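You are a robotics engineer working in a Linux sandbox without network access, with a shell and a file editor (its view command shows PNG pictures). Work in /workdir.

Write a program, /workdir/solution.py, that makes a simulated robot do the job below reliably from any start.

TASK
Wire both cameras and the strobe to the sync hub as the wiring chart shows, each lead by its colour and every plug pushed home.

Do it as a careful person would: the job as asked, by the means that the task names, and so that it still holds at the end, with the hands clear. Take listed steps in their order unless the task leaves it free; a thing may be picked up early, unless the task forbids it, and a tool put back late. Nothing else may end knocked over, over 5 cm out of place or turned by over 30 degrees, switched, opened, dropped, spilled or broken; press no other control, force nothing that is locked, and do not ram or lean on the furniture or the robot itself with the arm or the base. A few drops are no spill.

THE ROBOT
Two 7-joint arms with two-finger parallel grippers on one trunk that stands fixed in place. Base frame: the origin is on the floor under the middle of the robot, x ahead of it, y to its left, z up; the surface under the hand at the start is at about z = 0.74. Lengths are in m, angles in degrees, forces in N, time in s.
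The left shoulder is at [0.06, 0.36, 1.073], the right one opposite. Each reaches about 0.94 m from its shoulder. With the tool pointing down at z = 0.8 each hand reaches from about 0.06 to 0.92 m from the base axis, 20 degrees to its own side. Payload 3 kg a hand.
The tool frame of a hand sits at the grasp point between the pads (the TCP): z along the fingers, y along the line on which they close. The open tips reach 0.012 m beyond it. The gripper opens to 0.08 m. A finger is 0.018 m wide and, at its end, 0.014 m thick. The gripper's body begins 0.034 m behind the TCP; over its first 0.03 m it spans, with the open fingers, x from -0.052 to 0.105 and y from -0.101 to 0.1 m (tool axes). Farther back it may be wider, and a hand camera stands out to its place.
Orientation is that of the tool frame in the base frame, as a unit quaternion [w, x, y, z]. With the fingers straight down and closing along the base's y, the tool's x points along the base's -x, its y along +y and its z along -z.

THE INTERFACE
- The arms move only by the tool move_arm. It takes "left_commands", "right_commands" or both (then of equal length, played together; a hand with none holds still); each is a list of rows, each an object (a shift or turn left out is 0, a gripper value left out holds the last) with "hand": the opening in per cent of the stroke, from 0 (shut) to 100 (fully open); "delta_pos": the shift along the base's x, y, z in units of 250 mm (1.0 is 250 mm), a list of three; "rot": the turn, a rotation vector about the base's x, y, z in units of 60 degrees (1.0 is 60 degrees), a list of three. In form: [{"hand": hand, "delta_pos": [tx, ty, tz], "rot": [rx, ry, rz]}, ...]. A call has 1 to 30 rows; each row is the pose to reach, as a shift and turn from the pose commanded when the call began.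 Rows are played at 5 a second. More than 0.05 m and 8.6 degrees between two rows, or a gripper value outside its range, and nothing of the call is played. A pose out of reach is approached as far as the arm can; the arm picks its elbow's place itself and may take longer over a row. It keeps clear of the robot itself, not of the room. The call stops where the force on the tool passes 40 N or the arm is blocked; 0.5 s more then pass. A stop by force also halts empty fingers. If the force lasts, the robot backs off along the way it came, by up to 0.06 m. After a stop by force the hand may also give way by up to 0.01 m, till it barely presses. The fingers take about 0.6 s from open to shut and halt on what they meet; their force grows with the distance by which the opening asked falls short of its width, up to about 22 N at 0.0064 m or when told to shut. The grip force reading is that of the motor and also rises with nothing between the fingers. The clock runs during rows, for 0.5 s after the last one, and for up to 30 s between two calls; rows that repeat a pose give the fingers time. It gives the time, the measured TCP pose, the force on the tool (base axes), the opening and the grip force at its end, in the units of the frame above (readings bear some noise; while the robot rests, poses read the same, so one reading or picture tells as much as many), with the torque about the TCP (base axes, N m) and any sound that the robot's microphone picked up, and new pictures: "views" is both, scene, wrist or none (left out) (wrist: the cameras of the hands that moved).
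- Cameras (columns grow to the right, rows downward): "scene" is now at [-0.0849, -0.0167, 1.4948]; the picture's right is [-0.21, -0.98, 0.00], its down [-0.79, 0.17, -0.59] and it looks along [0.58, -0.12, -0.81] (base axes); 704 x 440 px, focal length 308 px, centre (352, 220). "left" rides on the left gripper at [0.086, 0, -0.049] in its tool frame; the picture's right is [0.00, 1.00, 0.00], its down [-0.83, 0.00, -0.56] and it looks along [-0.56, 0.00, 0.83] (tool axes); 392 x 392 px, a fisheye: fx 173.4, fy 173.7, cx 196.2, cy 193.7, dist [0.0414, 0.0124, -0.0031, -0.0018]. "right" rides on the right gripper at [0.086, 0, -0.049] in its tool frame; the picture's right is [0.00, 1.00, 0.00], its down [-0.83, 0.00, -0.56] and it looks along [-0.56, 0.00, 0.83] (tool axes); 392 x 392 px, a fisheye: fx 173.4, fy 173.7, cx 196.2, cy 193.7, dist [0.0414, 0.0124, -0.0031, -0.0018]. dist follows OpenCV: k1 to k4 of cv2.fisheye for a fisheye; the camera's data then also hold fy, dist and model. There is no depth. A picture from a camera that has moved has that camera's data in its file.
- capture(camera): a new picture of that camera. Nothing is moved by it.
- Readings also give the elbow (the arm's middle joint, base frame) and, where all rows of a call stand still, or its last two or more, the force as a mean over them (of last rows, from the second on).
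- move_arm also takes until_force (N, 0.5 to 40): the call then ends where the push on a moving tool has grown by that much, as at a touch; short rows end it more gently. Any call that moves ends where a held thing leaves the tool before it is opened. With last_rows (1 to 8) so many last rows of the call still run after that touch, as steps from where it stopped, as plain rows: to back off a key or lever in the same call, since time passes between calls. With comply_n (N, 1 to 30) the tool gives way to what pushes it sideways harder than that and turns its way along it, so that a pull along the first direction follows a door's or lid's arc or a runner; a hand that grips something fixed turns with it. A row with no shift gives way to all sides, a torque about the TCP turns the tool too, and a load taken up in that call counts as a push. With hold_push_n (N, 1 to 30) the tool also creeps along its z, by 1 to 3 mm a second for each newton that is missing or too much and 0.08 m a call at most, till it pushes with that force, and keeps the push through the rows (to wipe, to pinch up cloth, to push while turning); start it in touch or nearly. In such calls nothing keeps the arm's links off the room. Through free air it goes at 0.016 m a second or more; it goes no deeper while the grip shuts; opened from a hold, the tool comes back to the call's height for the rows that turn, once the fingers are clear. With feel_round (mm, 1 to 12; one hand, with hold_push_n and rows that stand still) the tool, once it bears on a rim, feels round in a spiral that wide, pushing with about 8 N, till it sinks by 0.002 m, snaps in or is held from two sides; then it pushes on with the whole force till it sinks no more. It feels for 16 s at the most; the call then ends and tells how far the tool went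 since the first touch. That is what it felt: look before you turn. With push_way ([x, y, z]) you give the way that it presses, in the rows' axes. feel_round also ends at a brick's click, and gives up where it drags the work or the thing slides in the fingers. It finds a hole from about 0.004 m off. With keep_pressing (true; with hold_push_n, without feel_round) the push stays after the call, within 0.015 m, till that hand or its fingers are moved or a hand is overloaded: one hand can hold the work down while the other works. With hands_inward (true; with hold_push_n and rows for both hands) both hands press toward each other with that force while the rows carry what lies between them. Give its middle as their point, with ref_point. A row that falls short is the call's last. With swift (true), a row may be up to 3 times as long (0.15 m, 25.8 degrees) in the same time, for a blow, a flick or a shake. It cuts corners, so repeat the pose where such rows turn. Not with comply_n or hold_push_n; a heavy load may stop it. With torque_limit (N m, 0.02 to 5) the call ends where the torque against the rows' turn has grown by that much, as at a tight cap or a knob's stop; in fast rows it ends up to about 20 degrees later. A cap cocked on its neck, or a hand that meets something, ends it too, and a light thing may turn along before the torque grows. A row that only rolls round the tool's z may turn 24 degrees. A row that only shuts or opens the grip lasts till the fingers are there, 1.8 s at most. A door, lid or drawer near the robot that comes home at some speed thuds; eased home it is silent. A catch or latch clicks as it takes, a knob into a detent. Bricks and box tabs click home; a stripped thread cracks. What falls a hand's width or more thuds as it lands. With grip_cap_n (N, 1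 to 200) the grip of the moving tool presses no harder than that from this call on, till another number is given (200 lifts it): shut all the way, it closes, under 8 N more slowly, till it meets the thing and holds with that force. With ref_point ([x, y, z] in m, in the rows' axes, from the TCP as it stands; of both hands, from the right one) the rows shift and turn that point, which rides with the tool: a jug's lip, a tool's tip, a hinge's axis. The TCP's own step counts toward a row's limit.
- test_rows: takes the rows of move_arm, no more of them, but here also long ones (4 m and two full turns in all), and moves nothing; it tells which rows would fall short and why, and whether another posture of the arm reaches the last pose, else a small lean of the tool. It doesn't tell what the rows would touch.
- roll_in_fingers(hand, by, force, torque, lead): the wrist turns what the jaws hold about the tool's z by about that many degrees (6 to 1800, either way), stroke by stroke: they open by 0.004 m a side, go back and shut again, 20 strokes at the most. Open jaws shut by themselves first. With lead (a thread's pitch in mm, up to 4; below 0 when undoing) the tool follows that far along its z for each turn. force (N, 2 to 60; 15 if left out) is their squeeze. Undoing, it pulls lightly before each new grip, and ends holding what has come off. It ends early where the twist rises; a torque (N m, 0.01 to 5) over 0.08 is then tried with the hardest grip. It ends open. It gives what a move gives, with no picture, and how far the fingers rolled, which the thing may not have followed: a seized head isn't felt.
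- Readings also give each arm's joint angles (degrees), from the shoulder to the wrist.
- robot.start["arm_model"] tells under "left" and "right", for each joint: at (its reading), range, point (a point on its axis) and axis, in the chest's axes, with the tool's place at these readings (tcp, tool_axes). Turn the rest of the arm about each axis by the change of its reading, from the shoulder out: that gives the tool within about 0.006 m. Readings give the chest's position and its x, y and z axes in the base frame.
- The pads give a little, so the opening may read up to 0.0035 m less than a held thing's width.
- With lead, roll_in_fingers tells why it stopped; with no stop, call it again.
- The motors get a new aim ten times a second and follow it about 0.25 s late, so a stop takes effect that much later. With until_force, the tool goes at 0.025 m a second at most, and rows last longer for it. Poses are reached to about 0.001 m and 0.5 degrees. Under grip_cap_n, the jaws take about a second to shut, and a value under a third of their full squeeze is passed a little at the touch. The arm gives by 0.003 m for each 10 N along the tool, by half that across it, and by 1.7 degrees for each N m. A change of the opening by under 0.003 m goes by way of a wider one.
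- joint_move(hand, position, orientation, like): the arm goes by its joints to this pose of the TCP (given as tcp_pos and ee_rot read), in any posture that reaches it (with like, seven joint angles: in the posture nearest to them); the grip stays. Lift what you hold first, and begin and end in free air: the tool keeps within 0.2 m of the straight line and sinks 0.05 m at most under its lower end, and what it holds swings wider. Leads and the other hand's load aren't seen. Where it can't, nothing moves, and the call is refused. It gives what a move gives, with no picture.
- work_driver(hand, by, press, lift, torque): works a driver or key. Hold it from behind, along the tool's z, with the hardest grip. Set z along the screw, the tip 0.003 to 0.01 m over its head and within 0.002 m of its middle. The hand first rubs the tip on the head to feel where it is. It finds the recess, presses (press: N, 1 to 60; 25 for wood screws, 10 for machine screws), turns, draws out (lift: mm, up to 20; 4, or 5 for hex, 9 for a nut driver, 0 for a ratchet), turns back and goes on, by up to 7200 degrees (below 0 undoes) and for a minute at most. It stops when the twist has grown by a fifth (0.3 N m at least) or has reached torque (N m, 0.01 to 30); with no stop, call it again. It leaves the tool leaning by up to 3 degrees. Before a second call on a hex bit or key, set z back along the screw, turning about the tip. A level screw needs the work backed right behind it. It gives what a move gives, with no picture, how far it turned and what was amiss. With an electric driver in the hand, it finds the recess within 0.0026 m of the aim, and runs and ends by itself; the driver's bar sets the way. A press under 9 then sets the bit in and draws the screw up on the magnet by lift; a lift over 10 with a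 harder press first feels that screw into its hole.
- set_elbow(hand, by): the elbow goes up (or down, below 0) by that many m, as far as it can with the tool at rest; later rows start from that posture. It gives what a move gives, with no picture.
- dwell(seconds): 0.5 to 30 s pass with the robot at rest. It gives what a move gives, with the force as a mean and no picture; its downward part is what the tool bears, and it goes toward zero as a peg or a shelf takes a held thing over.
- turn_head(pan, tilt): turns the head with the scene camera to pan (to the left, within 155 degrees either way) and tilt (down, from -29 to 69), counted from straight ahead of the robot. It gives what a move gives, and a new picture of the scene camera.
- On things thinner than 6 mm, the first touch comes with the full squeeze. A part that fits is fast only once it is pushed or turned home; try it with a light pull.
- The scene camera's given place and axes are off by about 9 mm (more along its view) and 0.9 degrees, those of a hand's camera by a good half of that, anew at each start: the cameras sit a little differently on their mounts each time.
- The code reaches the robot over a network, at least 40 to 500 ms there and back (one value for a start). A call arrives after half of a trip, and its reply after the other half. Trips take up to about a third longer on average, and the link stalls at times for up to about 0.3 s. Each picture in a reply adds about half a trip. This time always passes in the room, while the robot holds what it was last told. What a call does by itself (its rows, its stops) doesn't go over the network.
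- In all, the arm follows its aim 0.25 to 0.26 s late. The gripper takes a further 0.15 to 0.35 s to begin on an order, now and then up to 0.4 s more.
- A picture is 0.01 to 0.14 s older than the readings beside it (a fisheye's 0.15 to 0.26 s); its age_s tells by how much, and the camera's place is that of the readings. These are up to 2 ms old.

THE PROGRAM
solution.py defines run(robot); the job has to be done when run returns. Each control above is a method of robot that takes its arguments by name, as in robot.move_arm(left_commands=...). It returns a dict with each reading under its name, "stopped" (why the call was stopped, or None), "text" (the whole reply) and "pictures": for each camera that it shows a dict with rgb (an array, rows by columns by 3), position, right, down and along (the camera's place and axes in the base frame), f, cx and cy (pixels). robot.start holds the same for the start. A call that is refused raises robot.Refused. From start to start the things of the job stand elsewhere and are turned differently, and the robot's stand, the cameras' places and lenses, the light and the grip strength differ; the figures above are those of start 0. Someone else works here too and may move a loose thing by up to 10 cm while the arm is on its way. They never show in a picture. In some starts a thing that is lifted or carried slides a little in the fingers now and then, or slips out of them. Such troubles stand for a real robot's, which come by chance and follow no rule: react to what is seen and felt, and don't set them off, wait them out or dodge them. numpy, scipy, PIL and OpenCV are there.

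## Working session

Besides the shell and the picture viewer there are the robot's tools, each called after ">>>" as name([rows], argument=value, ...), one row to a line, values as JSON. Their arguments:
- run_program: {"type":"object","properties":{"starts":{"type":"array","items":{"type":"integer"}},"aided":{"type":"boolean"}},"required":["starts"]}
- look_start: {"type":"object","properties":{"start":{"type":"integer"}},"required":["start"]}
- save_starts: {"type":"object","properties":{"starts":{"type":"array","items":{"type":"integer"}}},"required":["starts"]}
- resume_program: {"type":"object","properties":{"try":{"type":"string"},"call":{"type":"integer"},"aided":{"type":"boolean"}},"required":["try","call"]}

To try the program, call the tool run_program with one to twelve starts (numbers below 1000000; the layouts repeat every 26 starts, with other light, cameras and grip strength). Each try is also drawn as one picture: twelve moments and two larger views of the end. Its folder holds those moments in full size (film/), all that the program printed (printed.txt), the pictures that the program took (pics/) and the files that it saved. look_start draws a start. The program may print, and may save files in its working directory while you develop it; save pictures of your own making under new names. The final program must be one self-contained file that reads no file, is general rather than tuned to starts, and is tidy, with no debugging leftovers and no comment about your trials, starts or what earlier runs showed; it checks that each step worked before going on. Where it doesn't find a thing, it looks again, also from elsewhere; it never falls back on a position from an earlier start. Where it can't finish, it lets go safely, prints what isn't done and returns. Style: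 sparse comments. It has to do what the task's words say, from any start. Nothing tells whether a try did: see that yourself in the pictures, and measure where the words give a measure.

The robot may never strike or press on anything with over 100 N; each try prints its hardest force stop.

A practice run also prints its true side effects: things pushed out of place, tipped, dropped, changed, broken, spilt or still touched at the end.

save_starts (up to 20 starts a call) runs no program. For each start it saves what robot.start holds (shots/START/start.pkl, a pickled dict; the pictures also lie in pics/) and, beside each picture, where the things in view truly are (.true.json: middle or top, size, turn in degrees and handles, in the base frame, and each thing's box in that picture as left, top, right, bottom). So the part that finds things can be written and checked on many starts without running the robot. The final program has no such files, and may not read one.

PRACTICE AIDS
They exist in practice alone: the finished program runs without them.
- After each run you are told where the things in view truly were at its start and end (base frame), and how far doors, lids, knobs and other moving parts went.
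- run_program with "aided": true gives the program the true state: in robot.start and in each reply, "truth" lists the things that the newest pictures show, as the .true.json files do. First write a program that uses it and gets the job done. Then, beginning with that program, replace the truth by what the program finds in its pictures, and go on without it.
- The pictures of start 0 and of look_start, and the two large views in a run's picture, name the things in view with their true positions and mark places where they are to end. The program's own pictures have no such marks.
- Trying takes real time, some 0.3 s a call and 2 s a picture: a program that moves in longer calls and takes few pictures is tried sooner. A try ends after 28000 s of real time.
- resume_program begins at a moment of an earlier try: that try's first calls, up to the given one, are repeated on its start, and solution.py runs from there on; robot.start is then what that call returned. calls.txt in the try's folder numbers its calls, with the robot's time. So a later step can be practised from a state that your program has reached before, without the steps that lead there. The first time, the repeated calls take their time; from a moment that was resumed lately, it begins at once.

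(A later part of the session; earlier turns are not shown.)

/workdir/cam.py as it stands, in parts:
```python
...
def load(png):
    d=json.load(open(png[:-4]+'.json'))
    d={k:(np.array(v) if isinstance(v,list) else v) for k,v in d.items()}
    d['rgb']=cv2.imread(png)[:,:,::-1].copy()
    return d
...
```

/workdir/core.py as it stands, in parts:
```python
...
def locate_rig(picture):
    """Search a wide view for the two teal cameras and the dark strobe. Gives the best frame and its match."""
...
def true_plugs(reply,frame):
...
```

```bash
cd /workdir && cat src/f_job.py
```

```text
# The job

def obstacles(colour):
    return [layer for layer in (*LEADS, "tips") if layer != colour]


def at_height(pose, z):
    return Pose(np.array([*pose.point[:2], z]), pose.axes)


def hover(pose):
    """A pose above the open bench from which to go to another."""
    return hand_pose([min(pose.point[0], -0.11), pose.point[1], 0.16], bearing(-pose.axes[:, 0]))


class Job:
    def __init__(self, robot):
        self.robot = robot
        self.arms = [Arm(robot, side) for side in SIDES]
        self.sockets = {}
        self.tapes = ()
        self.bench = None
        self.loose = {}
        self.felt = {}
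        self.filled = set()
        self.pressed = set()
        self.attempts = []
        self.snag_force = 6

    # Looking

    def survey(self):
        """Find the rig and the chart with the head camera, then measure the rig with both hands."""
        for arm in self.arms:
            arm.park()
        for pan, tilt in ((0, 50), (12, 44), (-12, 44), (0, 58)):
            picture = self.robot.turn_head(pan=pan, tilt=tilt)["pictures"]["scene"]
            frame, match = locate_rig(picture)
            try:
                if match < 0.35:
                    raise Trouble("the devices are not in view")
                self.sockets = read_chart(picture, frame)
                frame, mounts = calibrate([entry for arm in self.arms for entry in self.scan_faces(arm, frame)], frame)
            except Trouble as trouble:
                print(f"Looking again: {trouble}.")
                continue
            for arm in self.arms:
                arm.frame, arm.mount = frame, mounts[arm.side]
            return
        raise Trouble("the devices or the chart were not found")

    def scan_faces(self, arm, frame):
        arm.frame = frame
        views = [(-0.055, 0.03, 0, 8), (-0.07, 0, 45, 5), (-0.055, -0.12, 0, 8), (-0.07, -0.03, -45, 5),
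                 (-0.1, -0.06, -85, 0)]
        arm.jump(hand_pose([-0.11, LOOKOUTS[arm.side], 0.19], 0))
        pictures = []
        for x, outward, yaw, tilt in views:
            arm.move(hand_pose([x, LOOKOUTS[arm.side] + arm.sign * outward, 0.12], arm.sign * yaw, tilt), hold=2)
            pictures.append((arm.side, arm.look().picture))
        arm.move(shifted(arm.pose, 0.05 * Z))
        arm.park()
        return pictures

    def look_from(self, x, outward=0.0):
        """Both hands' views from above the bench."""
        for arm in sorted(self.arms, key=lambda arm: arm.pose.point[2]):
            arm.jump(hand_pose([x, LOOKOUTS[arm.side] + arm.sign * outward, 0.19], 0, -4))
        return [Sighting(arm.look(), self.tapes) for arm in self.arms]

    def take_stock(self):
        """See which plugs are in their sockets and where the others lie."""
        sightings = self.look_from(-0.125)
        if self.bench is None:
            self.tapes = Map(sightings, height=0).tapes()
            sightings = [Sighting(sighting.view, self.tapes) for sighting in sightings]
        self.bench = Map(sightings)
        self.filled, self.loose = set(), {colour: [] for colour in LEADS}
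        self.find_plugs(sightings, [self.bench])
        if any(len(self.loose[colour]) < len(self.vacant(colour)) for colour in LEADS):
            sightings = self.look_from(-0.04, -0.02)
            self.find_plugs(sightings, [Map(sightings, high=(DEVICE_DEPTH, 0.39), height=floor + 0.007)
                                        for floor in (0, DEVICE_HEIGHT)])
        self.bench.add_tips(sum(self.loose.values(), []))

    def find_plugs(self, sightings, maps):
        for colour, known in self.loose.items():
            self.filled |= {y for y in self.sockets[colour] if y in self.felt and shows_in_socket(colour, y, sightings)}
            for layers in maps:
                if len(known) < len(self.vacant(colour)):
                    places = [plug.point for plug in known + self.seated(colour)]
                    known += [plug for plug in layers.plugs(colour)
                              if not any(lines_up(plug.point, place, sightings) for place in places)]
            del known[len(self.vacant(colour)):]

    def vacant(self, colour):
        return [y for y in self.sockets[colour] if y not in self.filled]

    def seated(self, colour):
        return [socket_plug(colour, y) for y in self.sockets[colour] if y in self.filled]

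    # Choosing

    def other_end(self, plug):
        """Where the cable ends that starts at this plug, as far as known."""
        ends = [other.point - 0.025 * X for other in self.seated(plug.colour)]
        ends += [other.point for other in self.loose[plug.colour] if np.linalg.norm(other.point - plug.point) > 0.03]
        return ends[0] if ends else plug.point - LEADS[plug.colour].length * direction(plug.heading)

    def socket_for(self, plug):
        """The lead's left end goes to its left socket, so that the cable makes a plain loop."""
        vacant = self.vacant(plug.colour)
        return max(vacant) if plug.point[1] > self.other_end(plug)[1] else min(vacant)

    def crowding(self, plug):
        """How much of other leads lies on a plug or where the fingers go."""
        across = np.arange(-0.026, 0.0261, 0.002)
        points = plug.point + grid(np.arange(-0.016, 0.0091, 0.002), across) @ plug.axes.T
        return np.average(self.bench.read(points, obstacles(plug.colour)).mean(axis=0), weights=0.04 - np.abs(across))

    def is_under(self, colour):
        """Whether a lead that still has to be moved lies across this one."""
        movable = [other for other in LEADS if other != colour and self.vacant(other)]
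        for point, along in self.bench.cable(colour):
            ahead = point + np.outer([-0.014, -0.01, -0.007, 0.007, 0.01, 0.014], direction(along))
            if np.any((self.bench.read(ahead, [colour]) < 0.25) & (self.bench.read(ahead, movable) > 0.6)):
                return True
        return False

    def tried(self, what, point, radius=0.04):
        return sum(name == what and np.linalg.norm(point - place) < radius for name, place in self.attempts)

    def options(self):
        """What could be done next, as (action, plug), the most promising first."""
        ranked = []
        for colour, plugs in self.loose.items():
            vacant = self.vacant(colour)
            under = bool(vacant) and self.is_under(colour)
            for plug in plugs:
                if not grasps(plug, self.filled):
                    ranked.append((-10 + under + 5 * plug.point[0], self.draw_out, plug))
                    continue
                socket = socket_plug(colour, self.socket_for(plug)).point
                drag = max(0, np.linalg.norm(self.other_end(plug) - socket) - LEADS[colour].length)
                cost = 25 * self.crowding(plug) + 2 * under - 5 * plug.point[0] + 5 * drag - (len(vacant) == 1)
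                ranked += [(cost, self.plug_in, plug), (cost + 3.5, self.move_closer, plug), (6, self.draw_out, plug)]
            if len(plugs) < len(vacant):
                ranked += [(4, self.draw_out, plug) for plug in self.hidden_end(colour)]
        ranked = [(cost + 3 * self.tried((action, plug.colour), plug.point), action, plug) for cost, action, plug in ranked]
        return [entry[1:] for entry in sorted(ranked, key=lambda entry: entry[0])]

    def hidden_end(self, colour):
        """A guess at an unseen plug: past the piece of cable that is farthest from the known end."""
        spots = self.bench.cable(colour)
        if not spots:
            return []
        known = self.loose[colour] + self.seated(colour)
        origin = known[0].point if known else spots[0][0]
        point, along = max(spots, key=lambda spot: np.linalg.norm(spot[0] - origin))
        heading = along if (point - origin) @ direction(along) > 0 else along + 180
        return [Plug(colour, point + 0.03 * direction(heading), heading, score=0)]

    def free_place(self, plug, y):
        """The plug at the clearest place on the open bench near y."""
        def cost(there):
            return 2 * self.crowding(there) + 0.7 * abs(there.point[1] - y) + 0.4 * abs(there.point[0] + 0.16)

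        ys = np.clip(y + np.arange(-0.03, 0.031, 0.015), -0.4, 0.3)
        places = grid(np.arange(-0.25, -0.134, 0.005), ys, LEADS[plug.colour].height / 2).reshape(-1, 3)
        return min((plug._replace(point=point, pitch=0.0) for point in places), key=cost)

    def take_route(self, routes, grip):
        """Of (poses, label) pairs, choose the one that an arm follows best and go to its start."""
        plans = [(*arm.plan(poses), arm, poses, label) for arm in self.arms for poses, label in routes]
        if not plans or min(plan[0] for plan in plans) == np.inf:
            raise Unfeasible
        _, joints, arm, poses, label = min(plans, key=lambda plan: plan[0])
        for other in self.arms:
            if other is not arm:
                other.park()
        arm.jump(poses[0], joints)
        arm.grip = grip
        return arm, poses, label

    # Handling

    def set_down(self, arm, pose, what):
        """Lower the fingers gently round something."""
        arm.move(at_height(pose, max(arm.pose.point[2], pose.point[2] + 0.018)), shifted(pose, 0.018 * Z), step=0.03, hold=1)
        if arm.move(pose, step=0.003, until_force=3):
            if arm.pose.point[2] > pose.point[2] + 0.003:
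                raise Trouble(f"something is in the way at {what}")
            arm.move(shifted(arm.pose, 0.0005 * Z))

    def shut_on(self, arm, colour):
        arm.move(grip=0, hold=2)
        if abs(arm.opening - LEADS[colour].grip) > 0.0012:
            raise Trouble(f"the fingers do not hold the {colour} plug squarely")

    def carry(self, arm, route):
        """Take what the hand holds along a route; if the lead catches, put it back."""
        origin, held = arm.pose, arm.opening
        stopped = arm.move(*route, step=0.02, until_force=self.snag_force)
        if arm.opening < 0.4 * held:
            raise Trouble("the lead slipped out of the fingers")
        if stopped:
            self.snag_force = min(self.snag_force + 2, 14)
            self.lay_down(arm, origin)
            raise Trouble("the lead is caught")

    def lay_down(self, arm, pose):
        height = max(arm.pose.point[2], pose.point[2] + 0.03)
        arm.move(at_height(arm.pose, height), at_height(pose, height), step=0.02, until_force=15)
        arm.move(at_height(arm.pose, pose.point[2]), step=0.004, until_force=3)
        self.let_go(arm)

    def let_go(self, arm):
        """Open a little and rise clear of the devices."""
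        arm.move(grip=min(max(arm.opening + 0.007, arm.grip, 0.014), STROKE), hold=2)
        above = at_height(arm.pose, max(arm.pose.point[2] + 0.02, 0.115))
        away = shifted(above, min(-0.09 - above.point[0], 0) * X)
        arm.move(above, at_height(away, max(above.point[2], 0.15)), step=0.03)

    def carry_route(self, plug, grasp, goal):
        """Hand poses that lift a plug and bring it over goal, turning it the way that keeps its cable uncurled."""
        end = self.other_end(plug)
        natural = 90 if self.socket_for(plug) == max(self.sockets[plug.colour]) else -90
        chord = natural + wrap(bearing(plug.point - end) - natural)
        heading = chord + wrap(plug.heading - chord)
        height = max(plug.point[2] + 0.025, 0.066)
        stops = [plug.point * [1, 1, 0] + height * Z, goal.point * [1, 1, 0] + 0.066 * Z]
        if plug.point[2] > DEVICE_HEIGHT:
            stops.insert(1, np.array([-0.08, plug.point[1], height]))
        elif np.linalg.norm(end - goal.point) > LEADS[plug.colour].length + 0.03 and len(self.vacant(plug.colour)) == 2:
            stops.insert(1, np.array([-0.19, goal.point[1] + 0.03 * np.sign(goal.point[1] - end[1]), height]))
        shares = np.linspace(0, 1, 7)
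        points = np.array([np.interp(shares, np.linspace(0, 1, len(stops)), line) for line in np.transpose(stops)]).T
        return [grasp.pose(Plug(plug.colour, point, heading + share ** (len(stops) - 1) * (goal.heading - heading),
                                plug.pitch * (share == 0))) for point, share in zip(points, shares)]

    def fetch(self, plug, goal):
        """Take a plug and bring it over a goal pose. Gives the arm and its grasp."""
        routes = []
        for grasp in grasps(plug, self.filled):
            pose = grasp.pose(plug)
            routes.append(([hover(pose), *close_views(pose), pose, *self.carry_route(plug, grasp, goal),
                            grasp.pose(goal), shifted(grasp.pose(goal), 0.03 * X)], grasp.flipped))
        arm, poses, flipped = self.take_route(routes, LEADS[plug.colour].width + FINGER_PLAY)
        sightings = []
        for pose in poses[1:3]:
            arm.move(pose, hold=2)
            sightings.append(Sighting(arm.look(), self.tapes))
        neighbours = [other for other in sum(self.loose.values(), []) if other is not plug]
        plug = sight_plug(plug, sightings)
        maps = [Map([sighting], plug.point - 0.05, plug.point + 0.05, plug.point[2] - 0.003) for sighting in sightings]
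        for nearby in maps:
            nearby.add_tips(neighbours)
        grasp = self.grip_plug(arm, plug, flipped, maps)
        self.carry(arm, self.carry_route(plug, grasp, goal))
        return arm, grasp

    def grip_plug(self, arm, plug, flipped, maps):
        """Shut the fingers on a plug where they have most room, over a cable that lies beside it. Gives the grasp."""
        def clutter(pose):
            prints = finger_prints(pose, LEADS[plug.colour].width, FINGER_PLAY)
            return np.array([nearby.read(prints, obstacles(plug.colour)) for nearby in maps])

        def cost(grasp):
            pose = grasp.pose(plug)
            return clutter(pose).mean() + 5 * abs(grasp.offset[0] + 0.004) + 0.1 * self.tried("grip", pose.point, 0.003)

        choices = [grasp for along in (-0.004, -0.01, 0.0) for grasp in grasps(plug, self.filled, along)
                   if grasp.flipped == flipped]
        if not choices:
            raise Trouble(f"there is no room to take the {plug.colour} plug")
        grasp = min(choices, key=cost)
        pose = grasp.pose(plug)
        self.attempts.append(("grip", pose.point))
        if np.percentile(clutter(pose), 93, axis=1).max() > 0.5:
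            pose = shifted(pose, 0.0022 * Z)
        self.set_down(arm, pose, f"the {plug.colour} plug")
        self.shut_on(arm, plug.colour)
        return grasp._replace(offset=(arm.pose.point - plug.point) @ plug.axes * [1, 0, 1])

    def plug_in(self, plug):
        y = self.socket_for(plug)
        seated = socket_plug(plug.colour, y)
        before = seated._replace(point=seated.point - (LEADS[plug.colour].tip + 0.012) * X)
        arm, grasp = self.fetch(plug, before)
        self.felt.setdefault(y, y)
        if not self.push_home(arm, grasp.pose(before), grasp.pose(seated)):
            arm.move(shifted(grasp.pose(before), -0.01 * X), step=0.005, until_force=15)
            self.lay_down(arm, grasp.pose(self.free_place(before, y)))
            raise Trouble(f"the {plug.colour} plug did not go home")
        self.felt[y] = arm.pose.point[1]
        self.let_go(arm)
        print(f"A {plug.colour} plug is in its socket.")

    def push_home(self, arm, before, seat):
        """Feel a held plug into its socket and tell whether it has latched."""
        if arm.move(before, step=0.01, until_force=self.snag_force):
            return False
        arm.move(shifted(seat, 0.003 * X), step=0.003, until_force=6)
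        snapped = arm.heard_snap
        for width in (4, 7):
            if arm.press(4, feel_round=width) or snapped:
                return True
        if abs(arm.pose.point[0] - seat.point[0]) > 0.004:
            return False
        return arm.move(shifted(arm.pose, -0.003 * X), step=0.0003, until_force=5)

    def press_again(self, plug):
        """Take a plug in its socket and push it fully home, as a tug on its lead may have eased it out."""
        y = plug.point[1]
        plug = socket_plug(plug.colour, self.felt[y])
        poses = [Grasp(flipped, 8, np.array([-0.009, 0, 0.008])).pose(plug) for flipped in (False, True)]
        routes = [([hover(pose), at_height(pose, 0.13), pose, shifted(pose, 0.01 * X)], pose) for pose in poses]
        arm, _, pose = self.take_route(routes, LEADS[plug.colour].width + FINGER_PLAY + 0.003)
        self.set_down(arm, pose, f"the {plug.colour} plug")
        self.shut_on(arm, plug.colour)
        arm.press(8)
        if arm.pose.point[0] - pose.point[0] < 0.002:
            self.pressed.add(y)
        self.let_go(arm)

    def move_closer(self, plug):
        """Lay a plug down nearer to its socket, where another grasp or arm can take it."""
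        y = self.socket_for(plug)
        turned = plug._replace(heading=45.0 if y == max(self.sockets[plug.colour]) else -45.0)
        for share in (1, 0.6, 0.3):
            goal = self.free_place(turned, plug.point[1] + share * (y - plug.point[1]))
            try:
                arm, grasp = self.fetch(plug, goal)
            except Unfeasible:
                continue
            self.lay_down(arm, grasp.pose(goal))
            return
        raise Unfeasible

    def pinches(self, plug):
        """Hand poses with the plug's cable between the fingertips, however aslant: (cost, pose, opening, skew)."""
        anchors = [other.point - 0.025 * X for other in self.seated(plug.colour)]
        found = []
        for point, along in self.bench.cable(plug.colour):
            distance = np.linalg.norm(point - plug.point)
            if distance < 0.038 or any(np.linalg.norm(point - anchor) < 0.11 for anchor in anchors):
                continue
            for skew, flip, tilt in product(range(-70, 71, 10), (0, 180), (0, 14)):
                opening = (0.01 + 0.018 * abs(np.sin(np.radians(skew)))) / np.cos(np.radians(skew)) + 0.003
                opening = min(opening, STROKE)
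                pose = hand_pose(point * [1, 1, 0], along + skew + flip, tilt)
                pose = shifted(pose, -0.012 * pose.axes[:, 2] * [1, 1, 0] + (finger_reach(tilt) + 0.0005) * Z)
                if clearance(pose, opening, self.filled) > 0.003:
                    span = np.linspace(-1, 1, 31) * (opening / 2 + 0.016)
                    foreign = self.bench.read(patch(pose, np.linspace(-0.012, 0.012, 7), span), obstacles(plug.colour))
                    blocked = self.bench.read(finger_prints(pose, opening + 0.002), [plug.colour])
                    cost = distance + 0.0004 * (abs(skew) + tilt) + 2 * foreign.mean() + 2 * blocked.mean()
                    found.append((cost + 0.06 * self.tried("pinch", pose.point, 0.02), pose, opening, skew))
        return sorted(found, key=lambda entry: entry[0])

    def draw_out(self, plug):
        """Bring a plug that cannot be taken onto the open bench by its cable."""
        place = self.free_place(plug, plug.point[1]).point
        for _, pose, opening, skew in [pinch for pinch in self.pinches(plug) if pinch[0] < 0.3][:12]:
            lever, pull = (pose.point - plug.point) * [1, 1, 0], (place - plug.point) * [1, 1, 0]
            stiff = ramp(np.linalg.norm(lever), 0.16, 0.06)
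            end = place + stiff * lever + (1 - stiff) * np.linalg.norm(lever) * pull / (np.linalg.norm(pull) + 1e-6)
            end = np.clip(end, [-0.26, -0.42, pose.point[2] + 0.003], [-0.125, 0.32, pose.point[2] + 0.003])
            down = Pose(end, turn(Z, -skew) @ pose.axes)
            way = [shifted(pose, 0.03 * Z), Pose(end + 0.03 * Z, pose.axes), shifted(down, 0.03 * Z)]
            try:
                arm, _, _ = self.take_route([([hover(pose), at_height(pose, 0.16), pose, *way, down], None)], opening)
            except Unfeasible:
                continue
            self.attempts.append(("pinch", pose.point))
            self.set_down(arm, pose, f"the {plug.colour} cable")
            arm.move(grip=0, hold=3)
            if not 0.001 < arm.opening < CABLE + 0.003:
                raise Trouble(f"the fingers did not catch the {plug.colour} cable")
            self.carry(arm, way)
            self.lay_down(arm, down)
            print(f"The {plug.colour} lead is drawn out.")
            return
        self.rake(plug)

    def rake(self, plug):
        """Set the shut fingertips behind a cable that runs close to the devices and pull it away from them."""
        found = []
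        for (point, _), behind in product(self.bench.cable(plug.colour), (0.009, 0.0115, 0.014)):
            pose = hand_pose([point[0] + behind, point[1], finger_reach(14) + 0.0005], 0, 14)
            room = clearance(pose, 0, self.filled)
            if point[0] > -0.08 and room > 0.002:
                cost = np.linalg.norm(point - plug.point) - 10 * behind - 5 * min(room, 0.008)
                cost += self.bench.read(finger_prints(pose, 0), self.bench.layers).mean()
                found.append((cost + 0.1 * self.tried("rake", pose.point), pose))
        if not found:
            raise Unfeasible
        pose = min(found, key=lambda entry: entry[0])[1]
        pull = (-0.09 - pose.point[0]) * X
        arm, _, _ = self.take_route([([hover(pose), at_height(pose, 0.16), pose, shifted(pose, pull)], None)], 0)
        self.attempts.append(("rake", pose.point))
        self.set_down(arm, pose, f"the {plug.colour} cable")
        arm.move(shifted(arm.pose, pull), step=0.01, until_force=self.snag_force)
        self.let_go(arm)
        print(f"The {plug.colour} lead is raked out.")

    # The whole

    def attempt(self, action, plug):
        """Carry out an action, recovering from a setback. False if it cannot even be planned."""
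        try:
            action(plug)
        except Unfeasible:
            return False
        except Trouble as trouble:
            print(f"Setback: {trouble}.")
            self.clear_hands()
        self.attempts.append(((action, plug.colour), plug.point))
        return True

    def clear_hands(self):
        for arm in self.arms:
            if arm.pose.point[2] < 0.14:
                self.let_go(arm)

    def work(self):
        self.survey()
        for _ in range(50):
            self.take_stock()
            if len(self.filled & self.pressed) == 10:
                return
            if len(self.filled) == 10:
                for plug in sorted(sum(map(self.seated, LEADS), []), key=lambda plug: plug.point[1]):
                    if plug.point[1] not in self.pressed:
                        self.attempt(self.press_again, plug)
            elif any(self.attempt(action, plug) for action, plug in self.options()):
                self.pressed.clear()
            else:
                raise Trouble("no way is found to go on")
        raise Trouble("too many setbacks")


def run(robot):
    job = Job(robot)
    try:
        job.work()
    except Trouble as trouble:
        print(f"Giving up: {trouble}.")
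    job.clear_hands()
    for arm in job.arms:
        arm.park()
    undone = [colour for colour in LEADS if colour not in job.sockets or job.vacant(colour)]
    print(f"Not wired: {', '.join(undone)}." if undone else "All five leads are wired.")
```

View /workdir/v/a.png

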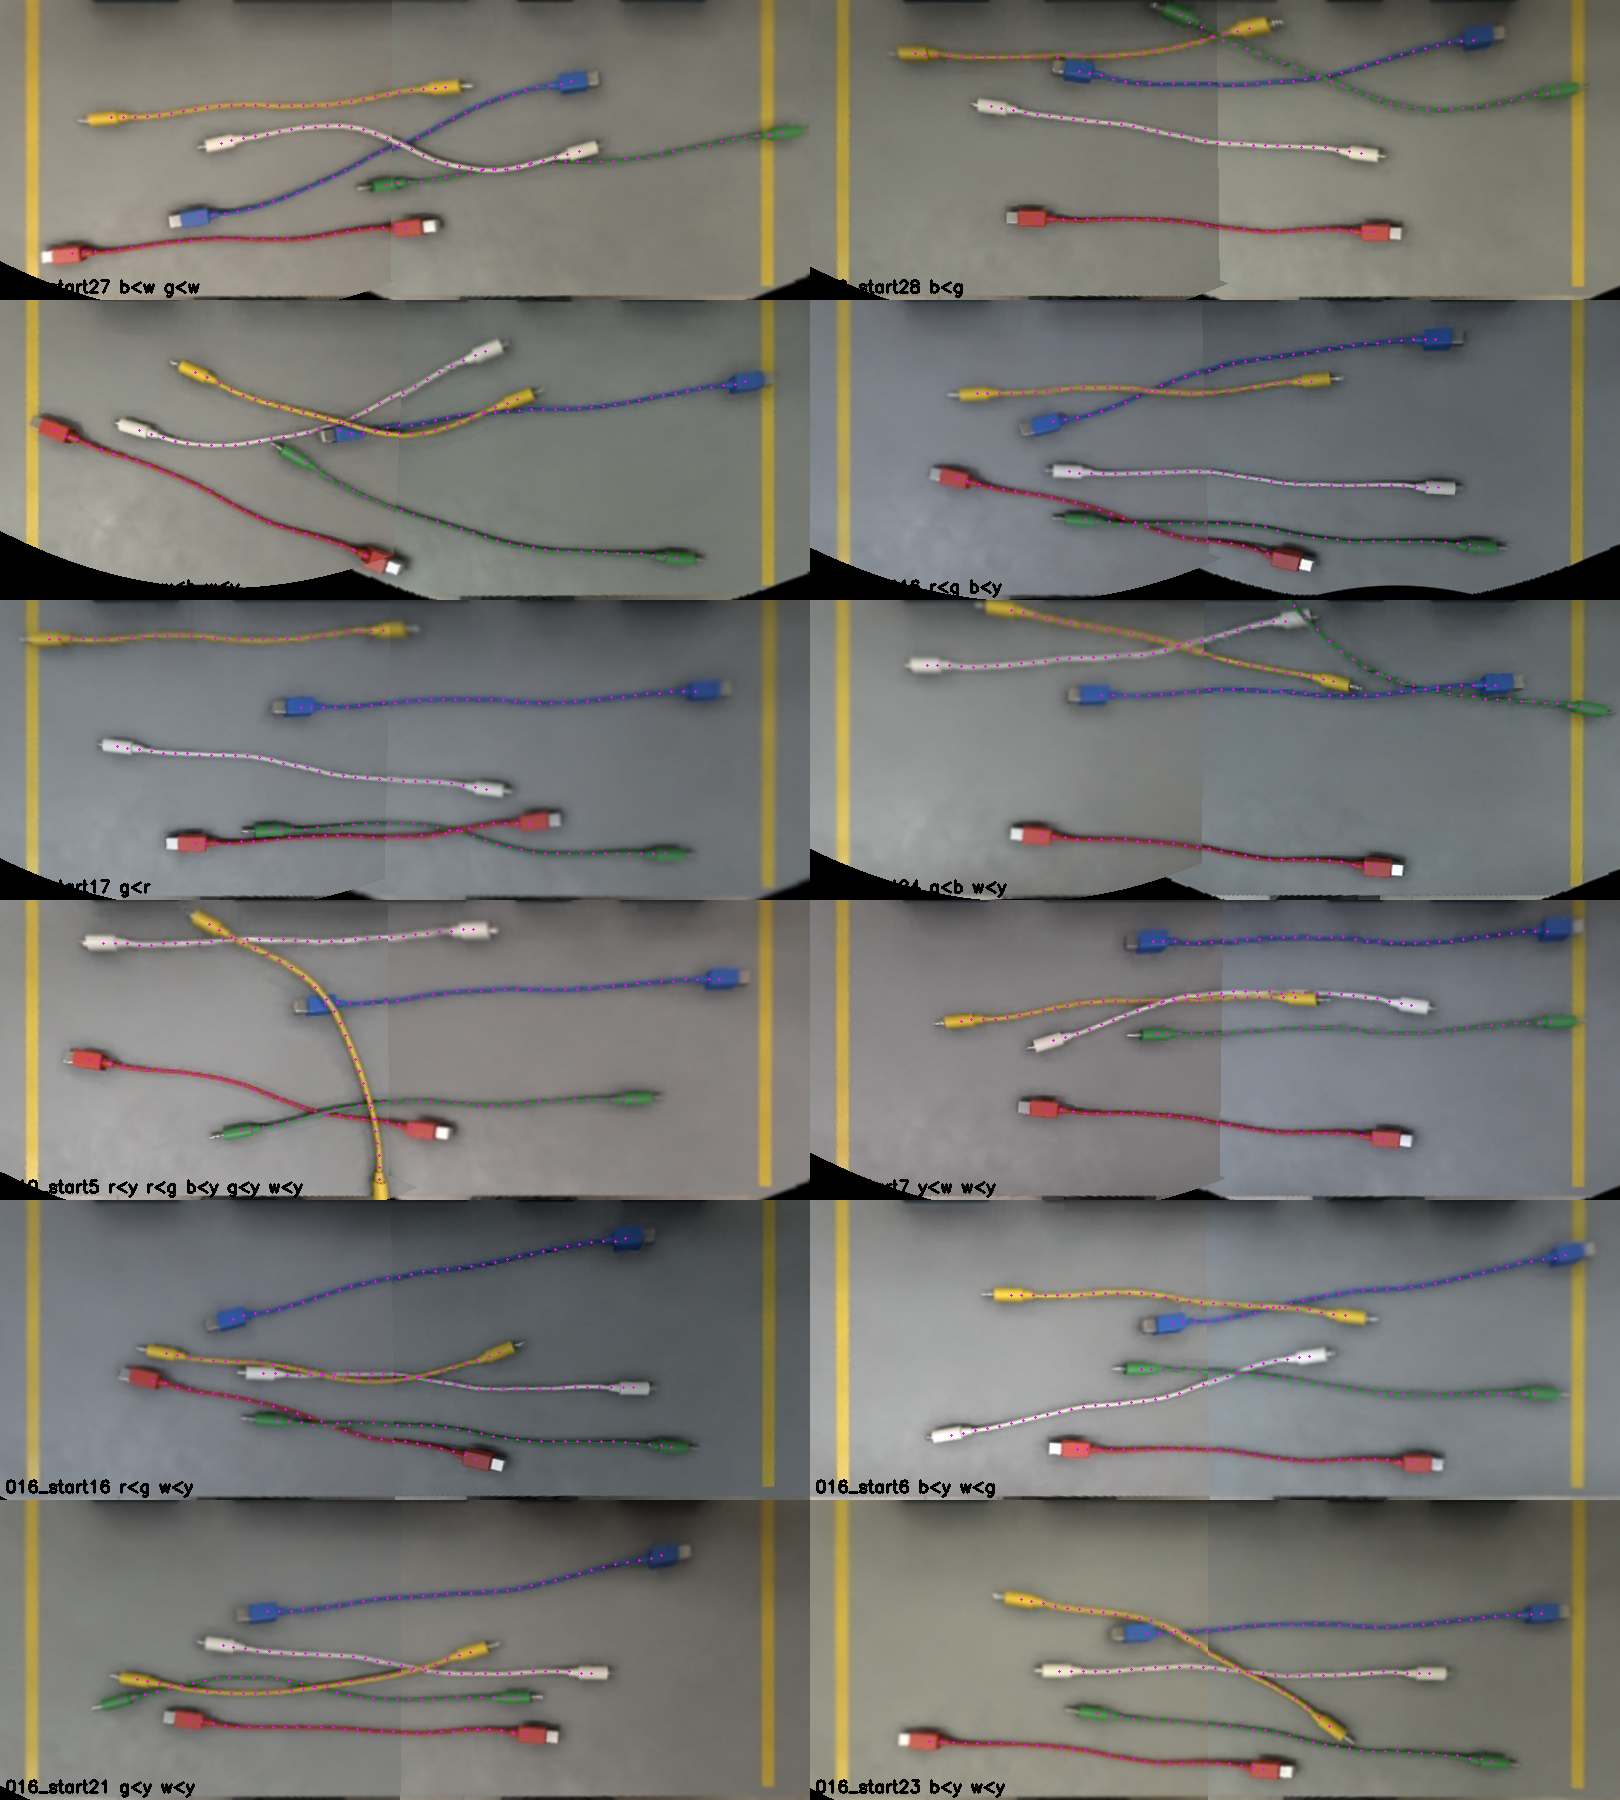

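```bash
cd /workdir && cat dev.sh lg.sh build.sh; cat devlib.py devhook.py; cat t14.py; cat t10.py; cat ld.py; ls runs | tail -8
```

```text
#!/bin/bash
./build.sh; cat src/*.py devlib.py devhook.py > solution.py
#!/bin/bash
# lg.sh run : short log
grep -v '^\S* t=\S*      <' runs/$1/log.txt | cut -c1-${2:-210}
#!/bin/bash
cat src/*.py > core.py; cat devlib.py >> core.py


import pickle
PIN_=dict(red=.012,blue=.012,yellow=.013,green=.013,white=.009)
def true_plugs(reply,frame):
    o=[]
    for t in reply.get('truth',[]):
        if t['name'].endswith(' plug'):
            col=t['name'].split()[0]
            a=np.radians(t['yaw']+90);e=np.radians(t['tilt']-90);d=np.array([np.cos(a)*np.cos(e),np.sin(a)*np.cos(e),np.sin(e)])
            c=frame.point(np.array(t['centre'])+d*(.01-PIN_[col])/2);d=d@frame.axes
            o.append((col,c,bearing(d),t['tilt']-90))
    return o
def pack(p): return {k:(cv2.imencode('.png',v)[1] if k=='rgb' else v) for k,v in p.items()}
def unpack(p): return {k:(cv2.imdecode(v,1) if k=='rgb' else v) for k,v in p.items()}


# ---- dev hook
import time as _time, traceback as _tb
np.set_printoptions(precision=4,suppress=True,linewidth=170)
_S={'truth':[], 'n':0, 'clock':0,'log':open('log.txt','w'),'dump':[]}
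def _log(*a):
    print(f"[{_S['n']} t={_S['clock']:.0f}]",*a,file=_S['log'],flush=True)
class _Proxy:
    def __init__(s,r): s._r=r;s.start=r.start;s.Refused=r.Refused
    def __getattr__(s,name):
        f=getattr(s._r,name)
        def g(**k):
            r=f(**k);_S['n']+=1
            _S['clock']=r.get('clock',_S['clock'])
            if r.get('truth'): _S['truth']=r['truth']
            if r.get('stopped') and 'as was asked' not in r['stopped'] and 'it sank' not in r['stopped']: _log('   stopped',name,r['stopped'][:150])
            for line in r['text'].split('\n'):
                if any(w in line for w in('heard',)): _log('   text',line[:260])
            return r
        return g
def _lastpic():
    import glob
    return max([f[5:-4] for f in glob.glob('pics/*.png')],default='',key=lambda s:(int(s.split('_')[0]),s))
def _near(col,pt,frame):
    T=[t for t in true_plugs({'truth':_S['truth']},frame) if t[0]==col]
    return min(T,key=lambda t:np.linalg.norm(t[1]-pt)) if T else None
def _fmt(a):
    if isinstance(a,Plug): return f"<{a.colour} {a.point} h{a.heading:.0f} p{a.pitch:.0f} s{a.score:.2f}>"
    if isinstance(a,Arm): return a.side
    if isinstance(a,Grasp): return f"G(f{int(a.flipped)} l{a.lean} {a.offset})"
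    if isinstance(a,Pose): return f"P({a.point} yaw{bearing(-a.axes[:,0]):.0f})"
    if isinstance(a,(list,tuple)): return '['+' '.join(map(_fmt,a[:6]))+']'
    if isinstance(a,(Sighting,Map)): return '.'
    return str(a)[:60]
def _wrap(name):
    f=getattr(Job,name)
    def g(self,*a,**k):
        t=_time.process_time()
        if name not in('take_stock','shut_on','set_down','carry','push_home','grip_plug'): _log(name,*map(_fmt,a))
        try: r=f(self,*a,**k)
        except Unfeasible: _log('  unfeasible',name,f'{_time.process_time()-t:.1f}s');raise
        except Trouble as e:
            if not getattr(e,'seen',0): _log('  TROUBLE',name,e,*([a[0].side,a[0].opening,_fmt(a[0].pose),'F',a[0].force.round(1),a[0].joints] if a and isinstance(a[0],Arm) else []),*[_fmt(x) for x in a[1:2] if isinstance(x,Pose)],'pic',_lastpic())
            e.seen=1;raise
        if name=='take_stock':
            _log('STOCK home',sorted(self.filled),f'{_time.process_time()-t:.1f}s','pic',_lastpic())
            for c,ps in self.loose.items():
                for p in ps:
                    n=_near(c,p.point,self.arms[0].frame)
                    _log('    ',_fmt(p),'' if n is None else f'err {1000*(p.point-n[1]).round(4)} {wrap(p.heading-n[2]):.0f}')
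                if len(ps)<len(self.vacant(c)): _log('     MISSING',c)
        if name=='grip_plug': _log('  gripped',a[0].side,a[0].opening,_fmt(r))
        if name=='push_home': _log('  push',r,'off',(1000*(a[0].pose.point-a[2].point)).round(1),'open',a[0].opening)
        return r
    g.__name__=name
    setattr(Job,name,g)
for _n in 'take_stock plug_in move_closer draw_out rake grip_plug push_home lay_down press_again shut_on set_down carry'.split():
    if hasattr(Job,_n): _wrap(_n)
_sight=sight_plug
def sight_plug(expected,sightings,*a,**k):
    fr=_S['job'].arms[0].frame
    n=_near(expected.colour,expected.point,fr)
    _S['dump'].append((tuple(expected),[(pack(s.view.picture),s.view.position,s.view.axes) for s in sightings],n,_S['job'].tapes))
    pickle.dump(_S['dump'],open('closes.pkl','wb'))
    p=_sight(expected,sightings,*a,**k)
    if n: _log('  sight',_fmt(p),'err(along,across,up)',(1000*(p.point-n[1])@turn(Z,n[2])).round(1),f'h {wrap(p.heading-n[2]):.1f} p {p.pitch-n[3]:.1f}')
    else: _log('  sight',_fmt(p))
    return p
_press=Arm.press
def _p(self,rows,**k):
    p=self.pose;r=_press(self,rows,**k);_log('   press',k,r,(1000*(self.pose.point-p.point)).round(1));return r
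Arm.press=_p
_init=Job.__init__
def _i(self,robot): _init(self,robot);_S['job']=self
Job.__init__=_i
_run=run
def run(robot):
    try: _run(_Proxy(robot))
    except Exception: _log(_tb.format_exc());print(_tb.format_exc()[-600:])
    j=_S['job'];pickle.dump((j.arms[0].frame.values,[a.mount for a in j.arms],j.tapes),open('cal.pkl','wb'))
    T=true_plugs(robot.capture(camera='scene'),j.arms[0].frame)
    for t in sorted(T,key=lambda t:-t[1][1]): _log('FINAL',t[0],(1000*t[1]).round(1),round(t[2]),round(t[3]))
    _log('END')
from core import *
import cam,sys,time
cases=pickle.load(open('cases.pkl','rb'))
def rgbmap(S,M):
    d=[np.where(s.view.sees(M.points),np.linalg.norm(M.points-s.view.position,axis=2),9) for s in S]
    ims=[s.view.sample(M.points) for s in S];return np.where((d[0]<d[1])[...,None],*ims)
def drawmap(S,M,C,txt,k=1.0):
    im=cv2.resize(rgbmap(S,M)[40:340,40:850].clip(0,255).astype(np.uint8)[::-1,::-1].copy(),None,fx=k,fy=k,interpolation=cv2.INTER_CUBIC)
    for c in C:
        for p in C[c][::6]: cv2.circle(im,(int((.3495-p[1])*1000*k),int((-.0005-p[0])*1000*k)),1,(255,0,255),-1)
    cv2.putText(im,txt,(5,int(292*k)),0,.55,(0,0,0),2);return im
if __name__=='__main__':
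  ims=[]
  for k,S in cases[int(sys.argv[1]):int(sys.argv[2])]:
    M=Map(S);P={c:[p.point for p in M.plugs(c)[:2]] for c in LEADS};t=time.time()
    C={c:M.trace(c,P[c]) for c in LEADS};dt=time.time()-t
    txt=k+' '+' '.join(f'{a[0]}<{b[0]}' for a in LEADS for b in LEADS if a!=b and M.lies_under(C,a,b))
    print(txt,round(dt,2));ims.append(drawmap(S,M,C,txt))
  cam.save('v/a.png',np.vstack([np.hstack(ims[i:i+2]) for i in range(0,len(ims),2)]))
from ld import *
class R:
    Refused=Exception
    start=pickle.load(open('shots/16/start.pkl','rb'))
def job(run,names):
    j=Job(R);f,m,t=cal(run)
    for a in j.arms: a.frame=f
    j.tapes=t;S=[Sighting(view(run,n),t) for n in names]
    j.sockets={'white':LINKS['lamp'],'red':LINKS['data A'],'blue':LINKS['data B'],'yellow':LINKS['sync A'],'green':LINKS['sync B']}
    j.felt={y:y for v in LINKS.values() for y in v}
    j.bench=Map(S);j.filled=set();j.loose={c:[] for c in LEADS};j.find_plugs(S,[j.bench]);j.bench.add_tips(sum(j.loose.values(),[]))
    return j,S
if __name__=='__main__':
    j,S=job('016_start16',['076_left','077_right'])
    p=min(j.loose['blue'],key=lambda p:p.point[1])
    for c,pose,o,sk in j.pinches(p)[:4]: print(round(c,3),pose.point.round(4),round(bearing(-pose.axes[:,0])),pose.axes[:,2].round(2),o,sk,clearance(pose,o,[]))
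from core import *
import json,glob
def cal(run):
    v,m,t=pickle.load(open(f'runs/{run}/cal.pkl','rb'));return Frame(*v),dict(zip(SIDES,m)),t
def pic(run,name):
    j=json.load(open(f'runs/{run}/pics/{name}.json'));j['rgb']=cv2.imread(f'runs/{run}/pics/{name}.png')[...,::-1].copy();return j
def view(run,name):
    f,m,t=cal(run);return View(pic(run,name),f,m[name.split('_')[1]])
014_start21
015_start21
016_start16
016_start21
016_start23
016_start6
017_start16
018_start6
```

```bash
cd /workdir && cat data.py; ls shots; ls shots/0 shots/0/pics; ls runs/016_start6 | head -30
```

```text
from core import *
import glob,os
def load_all():
    out={}
    for f in sorted(glob.glob('runs/0[01][09]_start*/data.pkl')):
        D=pickle.load(open(f,'rb'))
        if 'frame' not in D: continue
        fr=Frame(*D['frame']);n=len(D['cal'])//2
        D['looks']=[View(unpack(D['cal'][i][1]),fr,D['mounts'][D['cal'][i][0]]) for i in (0,n)]
        D['closes']=[(col,c,h,pitch,rev,View(unpack(a),fr,D['mounts'][s]),View(unpack(b),fr,D['mounts'][s]),T) for s,col,c,h,pitch,rev,a,b,T in D['close']]
        out[f.split('/')[1]]=D
    return out
0
1
10
11
12
13
14
15
16
17
18
19
2
20
21
22
23
24
25
26
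27
3
31
4
5
6
7
8
9
shots/0:
pics
start.pkl

shots/0/pics:
000_left.json
000_left.png
000_left.true.json
000_right.json
000_right.png
000_right.true.json
000_scene.json
000_scene.png
000_scene.true.json
cal.pkl
calls.txt
closes.pkl
film
film.png
log.txt
pics
printed.txt
solution.py
```

```bash
cd /workdir && python - <<'E'
from core import *
import json
j=json.load(open('shots/3/pics/000_scene.true.json'))
print(type(j), [t['name'] for t in (j if isinstance(j,list) else j['things'])][:40])
print((j if isinstance(j,list) else j['things'])[-1])
E
python - <<'E'
import cv2,numpy as np
ims=[]
for s in range(26):
    im=cv2.imread(f'/workdir/shots/{s}/pics/000_scene.png')
    print(s,im.shape,end=';')
E
```

```text
<class 'dict'> ['red lead', 'red plug', 'red plug', 'green lead', 'green plug', 'green plug', 'white lead', 'white plug', 'white plug', 'blue lead', 'blue plug', 'blue plug', 'yellow lead', 'yellow plug', 'yellow plug', 'lens']
{'name': 'lens', 'centre': [0.415, 0.505, 0.759], 'size': [0.032, 0.032, 0.039], 'yaw': 90.0, 'tilt': 0, 'foot_top_z': [0.74, 0.779], 'box': [195, 223, 210, 237]}
0 (440, 704, 3);1 (440, 704, 3);2 (440, 704, 3);3 (440, 704, 3);4 (440, 704, 3);5 (440, 704, 3);6 (440, 704, 3);7 (440, 704, 3);8 (440, 704, 3);9 (440, 704, 3);10 (440, 704, 3);11 (440, 704, 3);12 (440, 704, 3);13 (440, 704, 3);14 (440, 704, 3);15 (440, 704, 3);16 (440, 704, 3);17 (440, 704, 3);18 (440, 704, 3);19 (440, 704, 3);20 (440, 704, 3);21 (440, 704, 3);22 (440, 704, 3);23 (440, 704, 3);24 (440, 704, 3);25 (440, 704, 3);
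```

```bash
cd /workdir && cat > t15.py <<'E'
from core import *
import json,sys
ims=[]
for s in range(26):
    st=pickle.load(open(f'shots/{s}/start.pkl','rb'))
    p=st['pictures']['scene']
    fr,m=locate_rig(p)
    T=json.load(open(f'shots/{s}/pics/000_scene.true.json'))['things']
    P=true_plugs({'truth':T},fr)
    line=f"{s:2d} x{fr.values[0]:.3f} y{fr.values[1]:.2f} a{fr.values[3]:5.1f} m{m:.1f} "
    for c in ('yellow','blue','white','green','red'):
        ps=sorted([q for q in P if q[0]==c],key=lambda q:-q[1][1])
        line+=c[0]+':'+' '.join(f"({-1000*q[1][0]:.0f},{1000*q[1][1]:.0f}{',z%.0f'%(1000*q[1][2]) if q[1][2]>.012 else ''})" for q in ps)+' '
    print(line)
E
python t15.py
```

```text
 0 x0.546 y-0.07 a  0.0 m0.7 y:(82,248) (158,-86) b:(125,49) (49,-344) w:(175,182) (50,-166) g:(40,12) (164,-372) r:(252,110) (230,-234) 
 1 x0.682 y-0.02 a -0.5 m0.6 y:(108,261) (74,-83) b:(206,169) (69,-209) w:(131,145) (137,-218) g:(173,-20) (117,-422) r:(244,294) (215,-50) 
 2 x0.592 y0.05 a  0.5 m0.5 y:(50,243) (26,-100) b:(69,81) (40,-320) w:(103,165) (153,-206) g:(13,-17) (92,-404) r:(215,127) (232,-217) 
 3 x0.544 y0.11 a  1.5 m0.7 y:(11,262) (30,-83) b:(224,103) (128,-289) w:(107,159) (41,-209) g:(178,47) (194,-358) r:(151,266) (195,-75) 
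 4 x0.690 y0.00 a  0.0 m0.7 y:(65,143) (88,-202) b:(164,76) (128,-325) w:(141,52) (197,-307) g:(253,142) (274,-264) r:(232,223) (290,-117) 
 5 x0.690 y-0.00 a -0.5 m0.6 y:(21,144) (291,-32) b:(102,32) (72,-372) w:(42,248) (26,-127) g:(230,113) (192,-289) r:(159,260) (225,-78) 
 6 x0.542 y0.01 a -0.5 m0.7 y:(93,143) (113,-202) b:(123,-16) (50,-414) w:(234,201) (153,-163) g:(167,12) (188,-392) r:(247,76) (259,-268) 
 7 x0.556 y0.08 a -0.5 m0.7 y:(135,212) (109,-131) b:(55,24) (39,-381) w:(155,124) (115,-242) g:(146,18) (130,-387) r:(221,128) (248,-216) 
 8 x0.594 y0.10 a  0.5 m0.7 y:(57,105) (54,-239) b:(124,128) (133,-277) w:(94,211) (42,-159) g:(214,-15) (133,-411) r:(220,248) (237,-97) 
 9 x0.616 y0.08 a -1.0 m0.7 y:(69,160) (42,-183) b:(76,16) (144,-384) w:(136,145) (106,-228) g:(242,119) (218,-285) r:(208,216) (280,-121) 
10 x0.616 y0.10 a  0.0 m0.7 y:(145,245) (97,-96) b:(200,161) (137,-239) w:(213,130) (251,-233) g:(203,8) (181,-397) r:(203,265) (282,-71) 
11 x0.658 y0.00 a -0.5 m0.6 y:(43,204) (49,-141) b:(125,85) (202,-312) w:(225,210) (140,-153) g:(232,-3) (161,-401) r:(254,65) (255,-280) 
12 x0.540 y-0.05 a  0.0 m0.7 y:(4,89) (176,-204) b:(127,53) (64,-347) w:(80,212) (-9,-141) g:(193,144) (237,-259) r:(252,194) (259,-151) 
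13 x0.720 y0.00 a -2.0 m0.6 y:(104,149) (118,-178) b:(160,-4) (95,-404) w:(162,206) (72,-145) g:(184,47) (273,-342) r:(167,282) (284,-42) 
14 x0.596 y0.04 a  0.5 m0.7 y:(126,246) (77,-96) b:(24,38) (72,-364) w:(218,124) (98,-230) g:(147,44) (170,-361) r:(180,235) (251,-103) 
15 x0.688 y0.11 a  0.0 m0.6 y:(75,218) (150,-118) b:(48,80) (112,-318) w:(173,-41) (60,-339) g:(203,165) (195,-241) r:(173,254) (240,-84) 
16 x0.616 y0.00 a  0.5 m0.7 y:(114,185) (104,-160) b:(146,114) (64,-279) w:(192,93) (211,-281) g:(241,82) (272,-322) r:(198,205) (282,-130) 
17 x0.608 y0.05 a -1.0 m0.8 y:(58,296) (43,-49) b:(122,45) (99,-360) w:(164,223) (200,-150) g:(245,71) (262,-330) r:(259,148) (232,-196) 
18 x0.596 y0.13 a  1.0 m0.7 y:(23,277) (49,-67) b:(158,176) (100,-224) w:(138,107) (156,-267) g:(205,70) (278,-328) r:(215,244) (249,-99) 
19 x0.644 y0.10 a -0.5 m0.7 y:(72,74) (22,-267) b:(94,-11) (18,-409) w:(141,234) (98,-138) g:(233,28) (211,-376) r:(196,253) (140,-87) 
20 x0.706 y0.06 a -1.5 m0.7 y:(86,90) (20,-247) b:(59,-9) (29,-412) w:(109,21) (108,-353) g:(210,69) (164,-334) r:(274,218) (269,-127) 
21 x0.632 y0.16 a  0.5 m0.7 y:(87,200) (47,-142) b:(101,82) (49,-320) w:(139,125) (164,-249) g:(188,224) (187,-176) r:(206,152) (224,-192) 
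22 x0.604 y0.11 a  0.0 m0.6 y:(85,225) (19,-110) b:(30,54) (64,-349) w:(39,127) (96,-239) g:(192,81) (185,-321) r:(198,267) (273,-70) 
23 x0.666 y0.04 a -1.0 m0.6 y:(131,178) (77,-163) b:(155,28) (129,-375) w:(194,108) (190,-267) g:(235,72) (277,-330) r:(265,237) (289,-107) 
24 x0.556 y0.01 a  0.5 m0.7 y:(19,150) (96,-186) b:(107,59) (100,-345) w:(75,223) (33,-148) g:(-15,-102,z94) (125,-438) r:(245,116) (281,-227) 
25 x0.582 y0.02 a  0.5 m0.6 y:(96,138) (88,-207) b:(80,65) (146,-335) w:(171,-0) (80,-360) g:(258,82) (241,-322) r:(171,215) (221,-127) 
```

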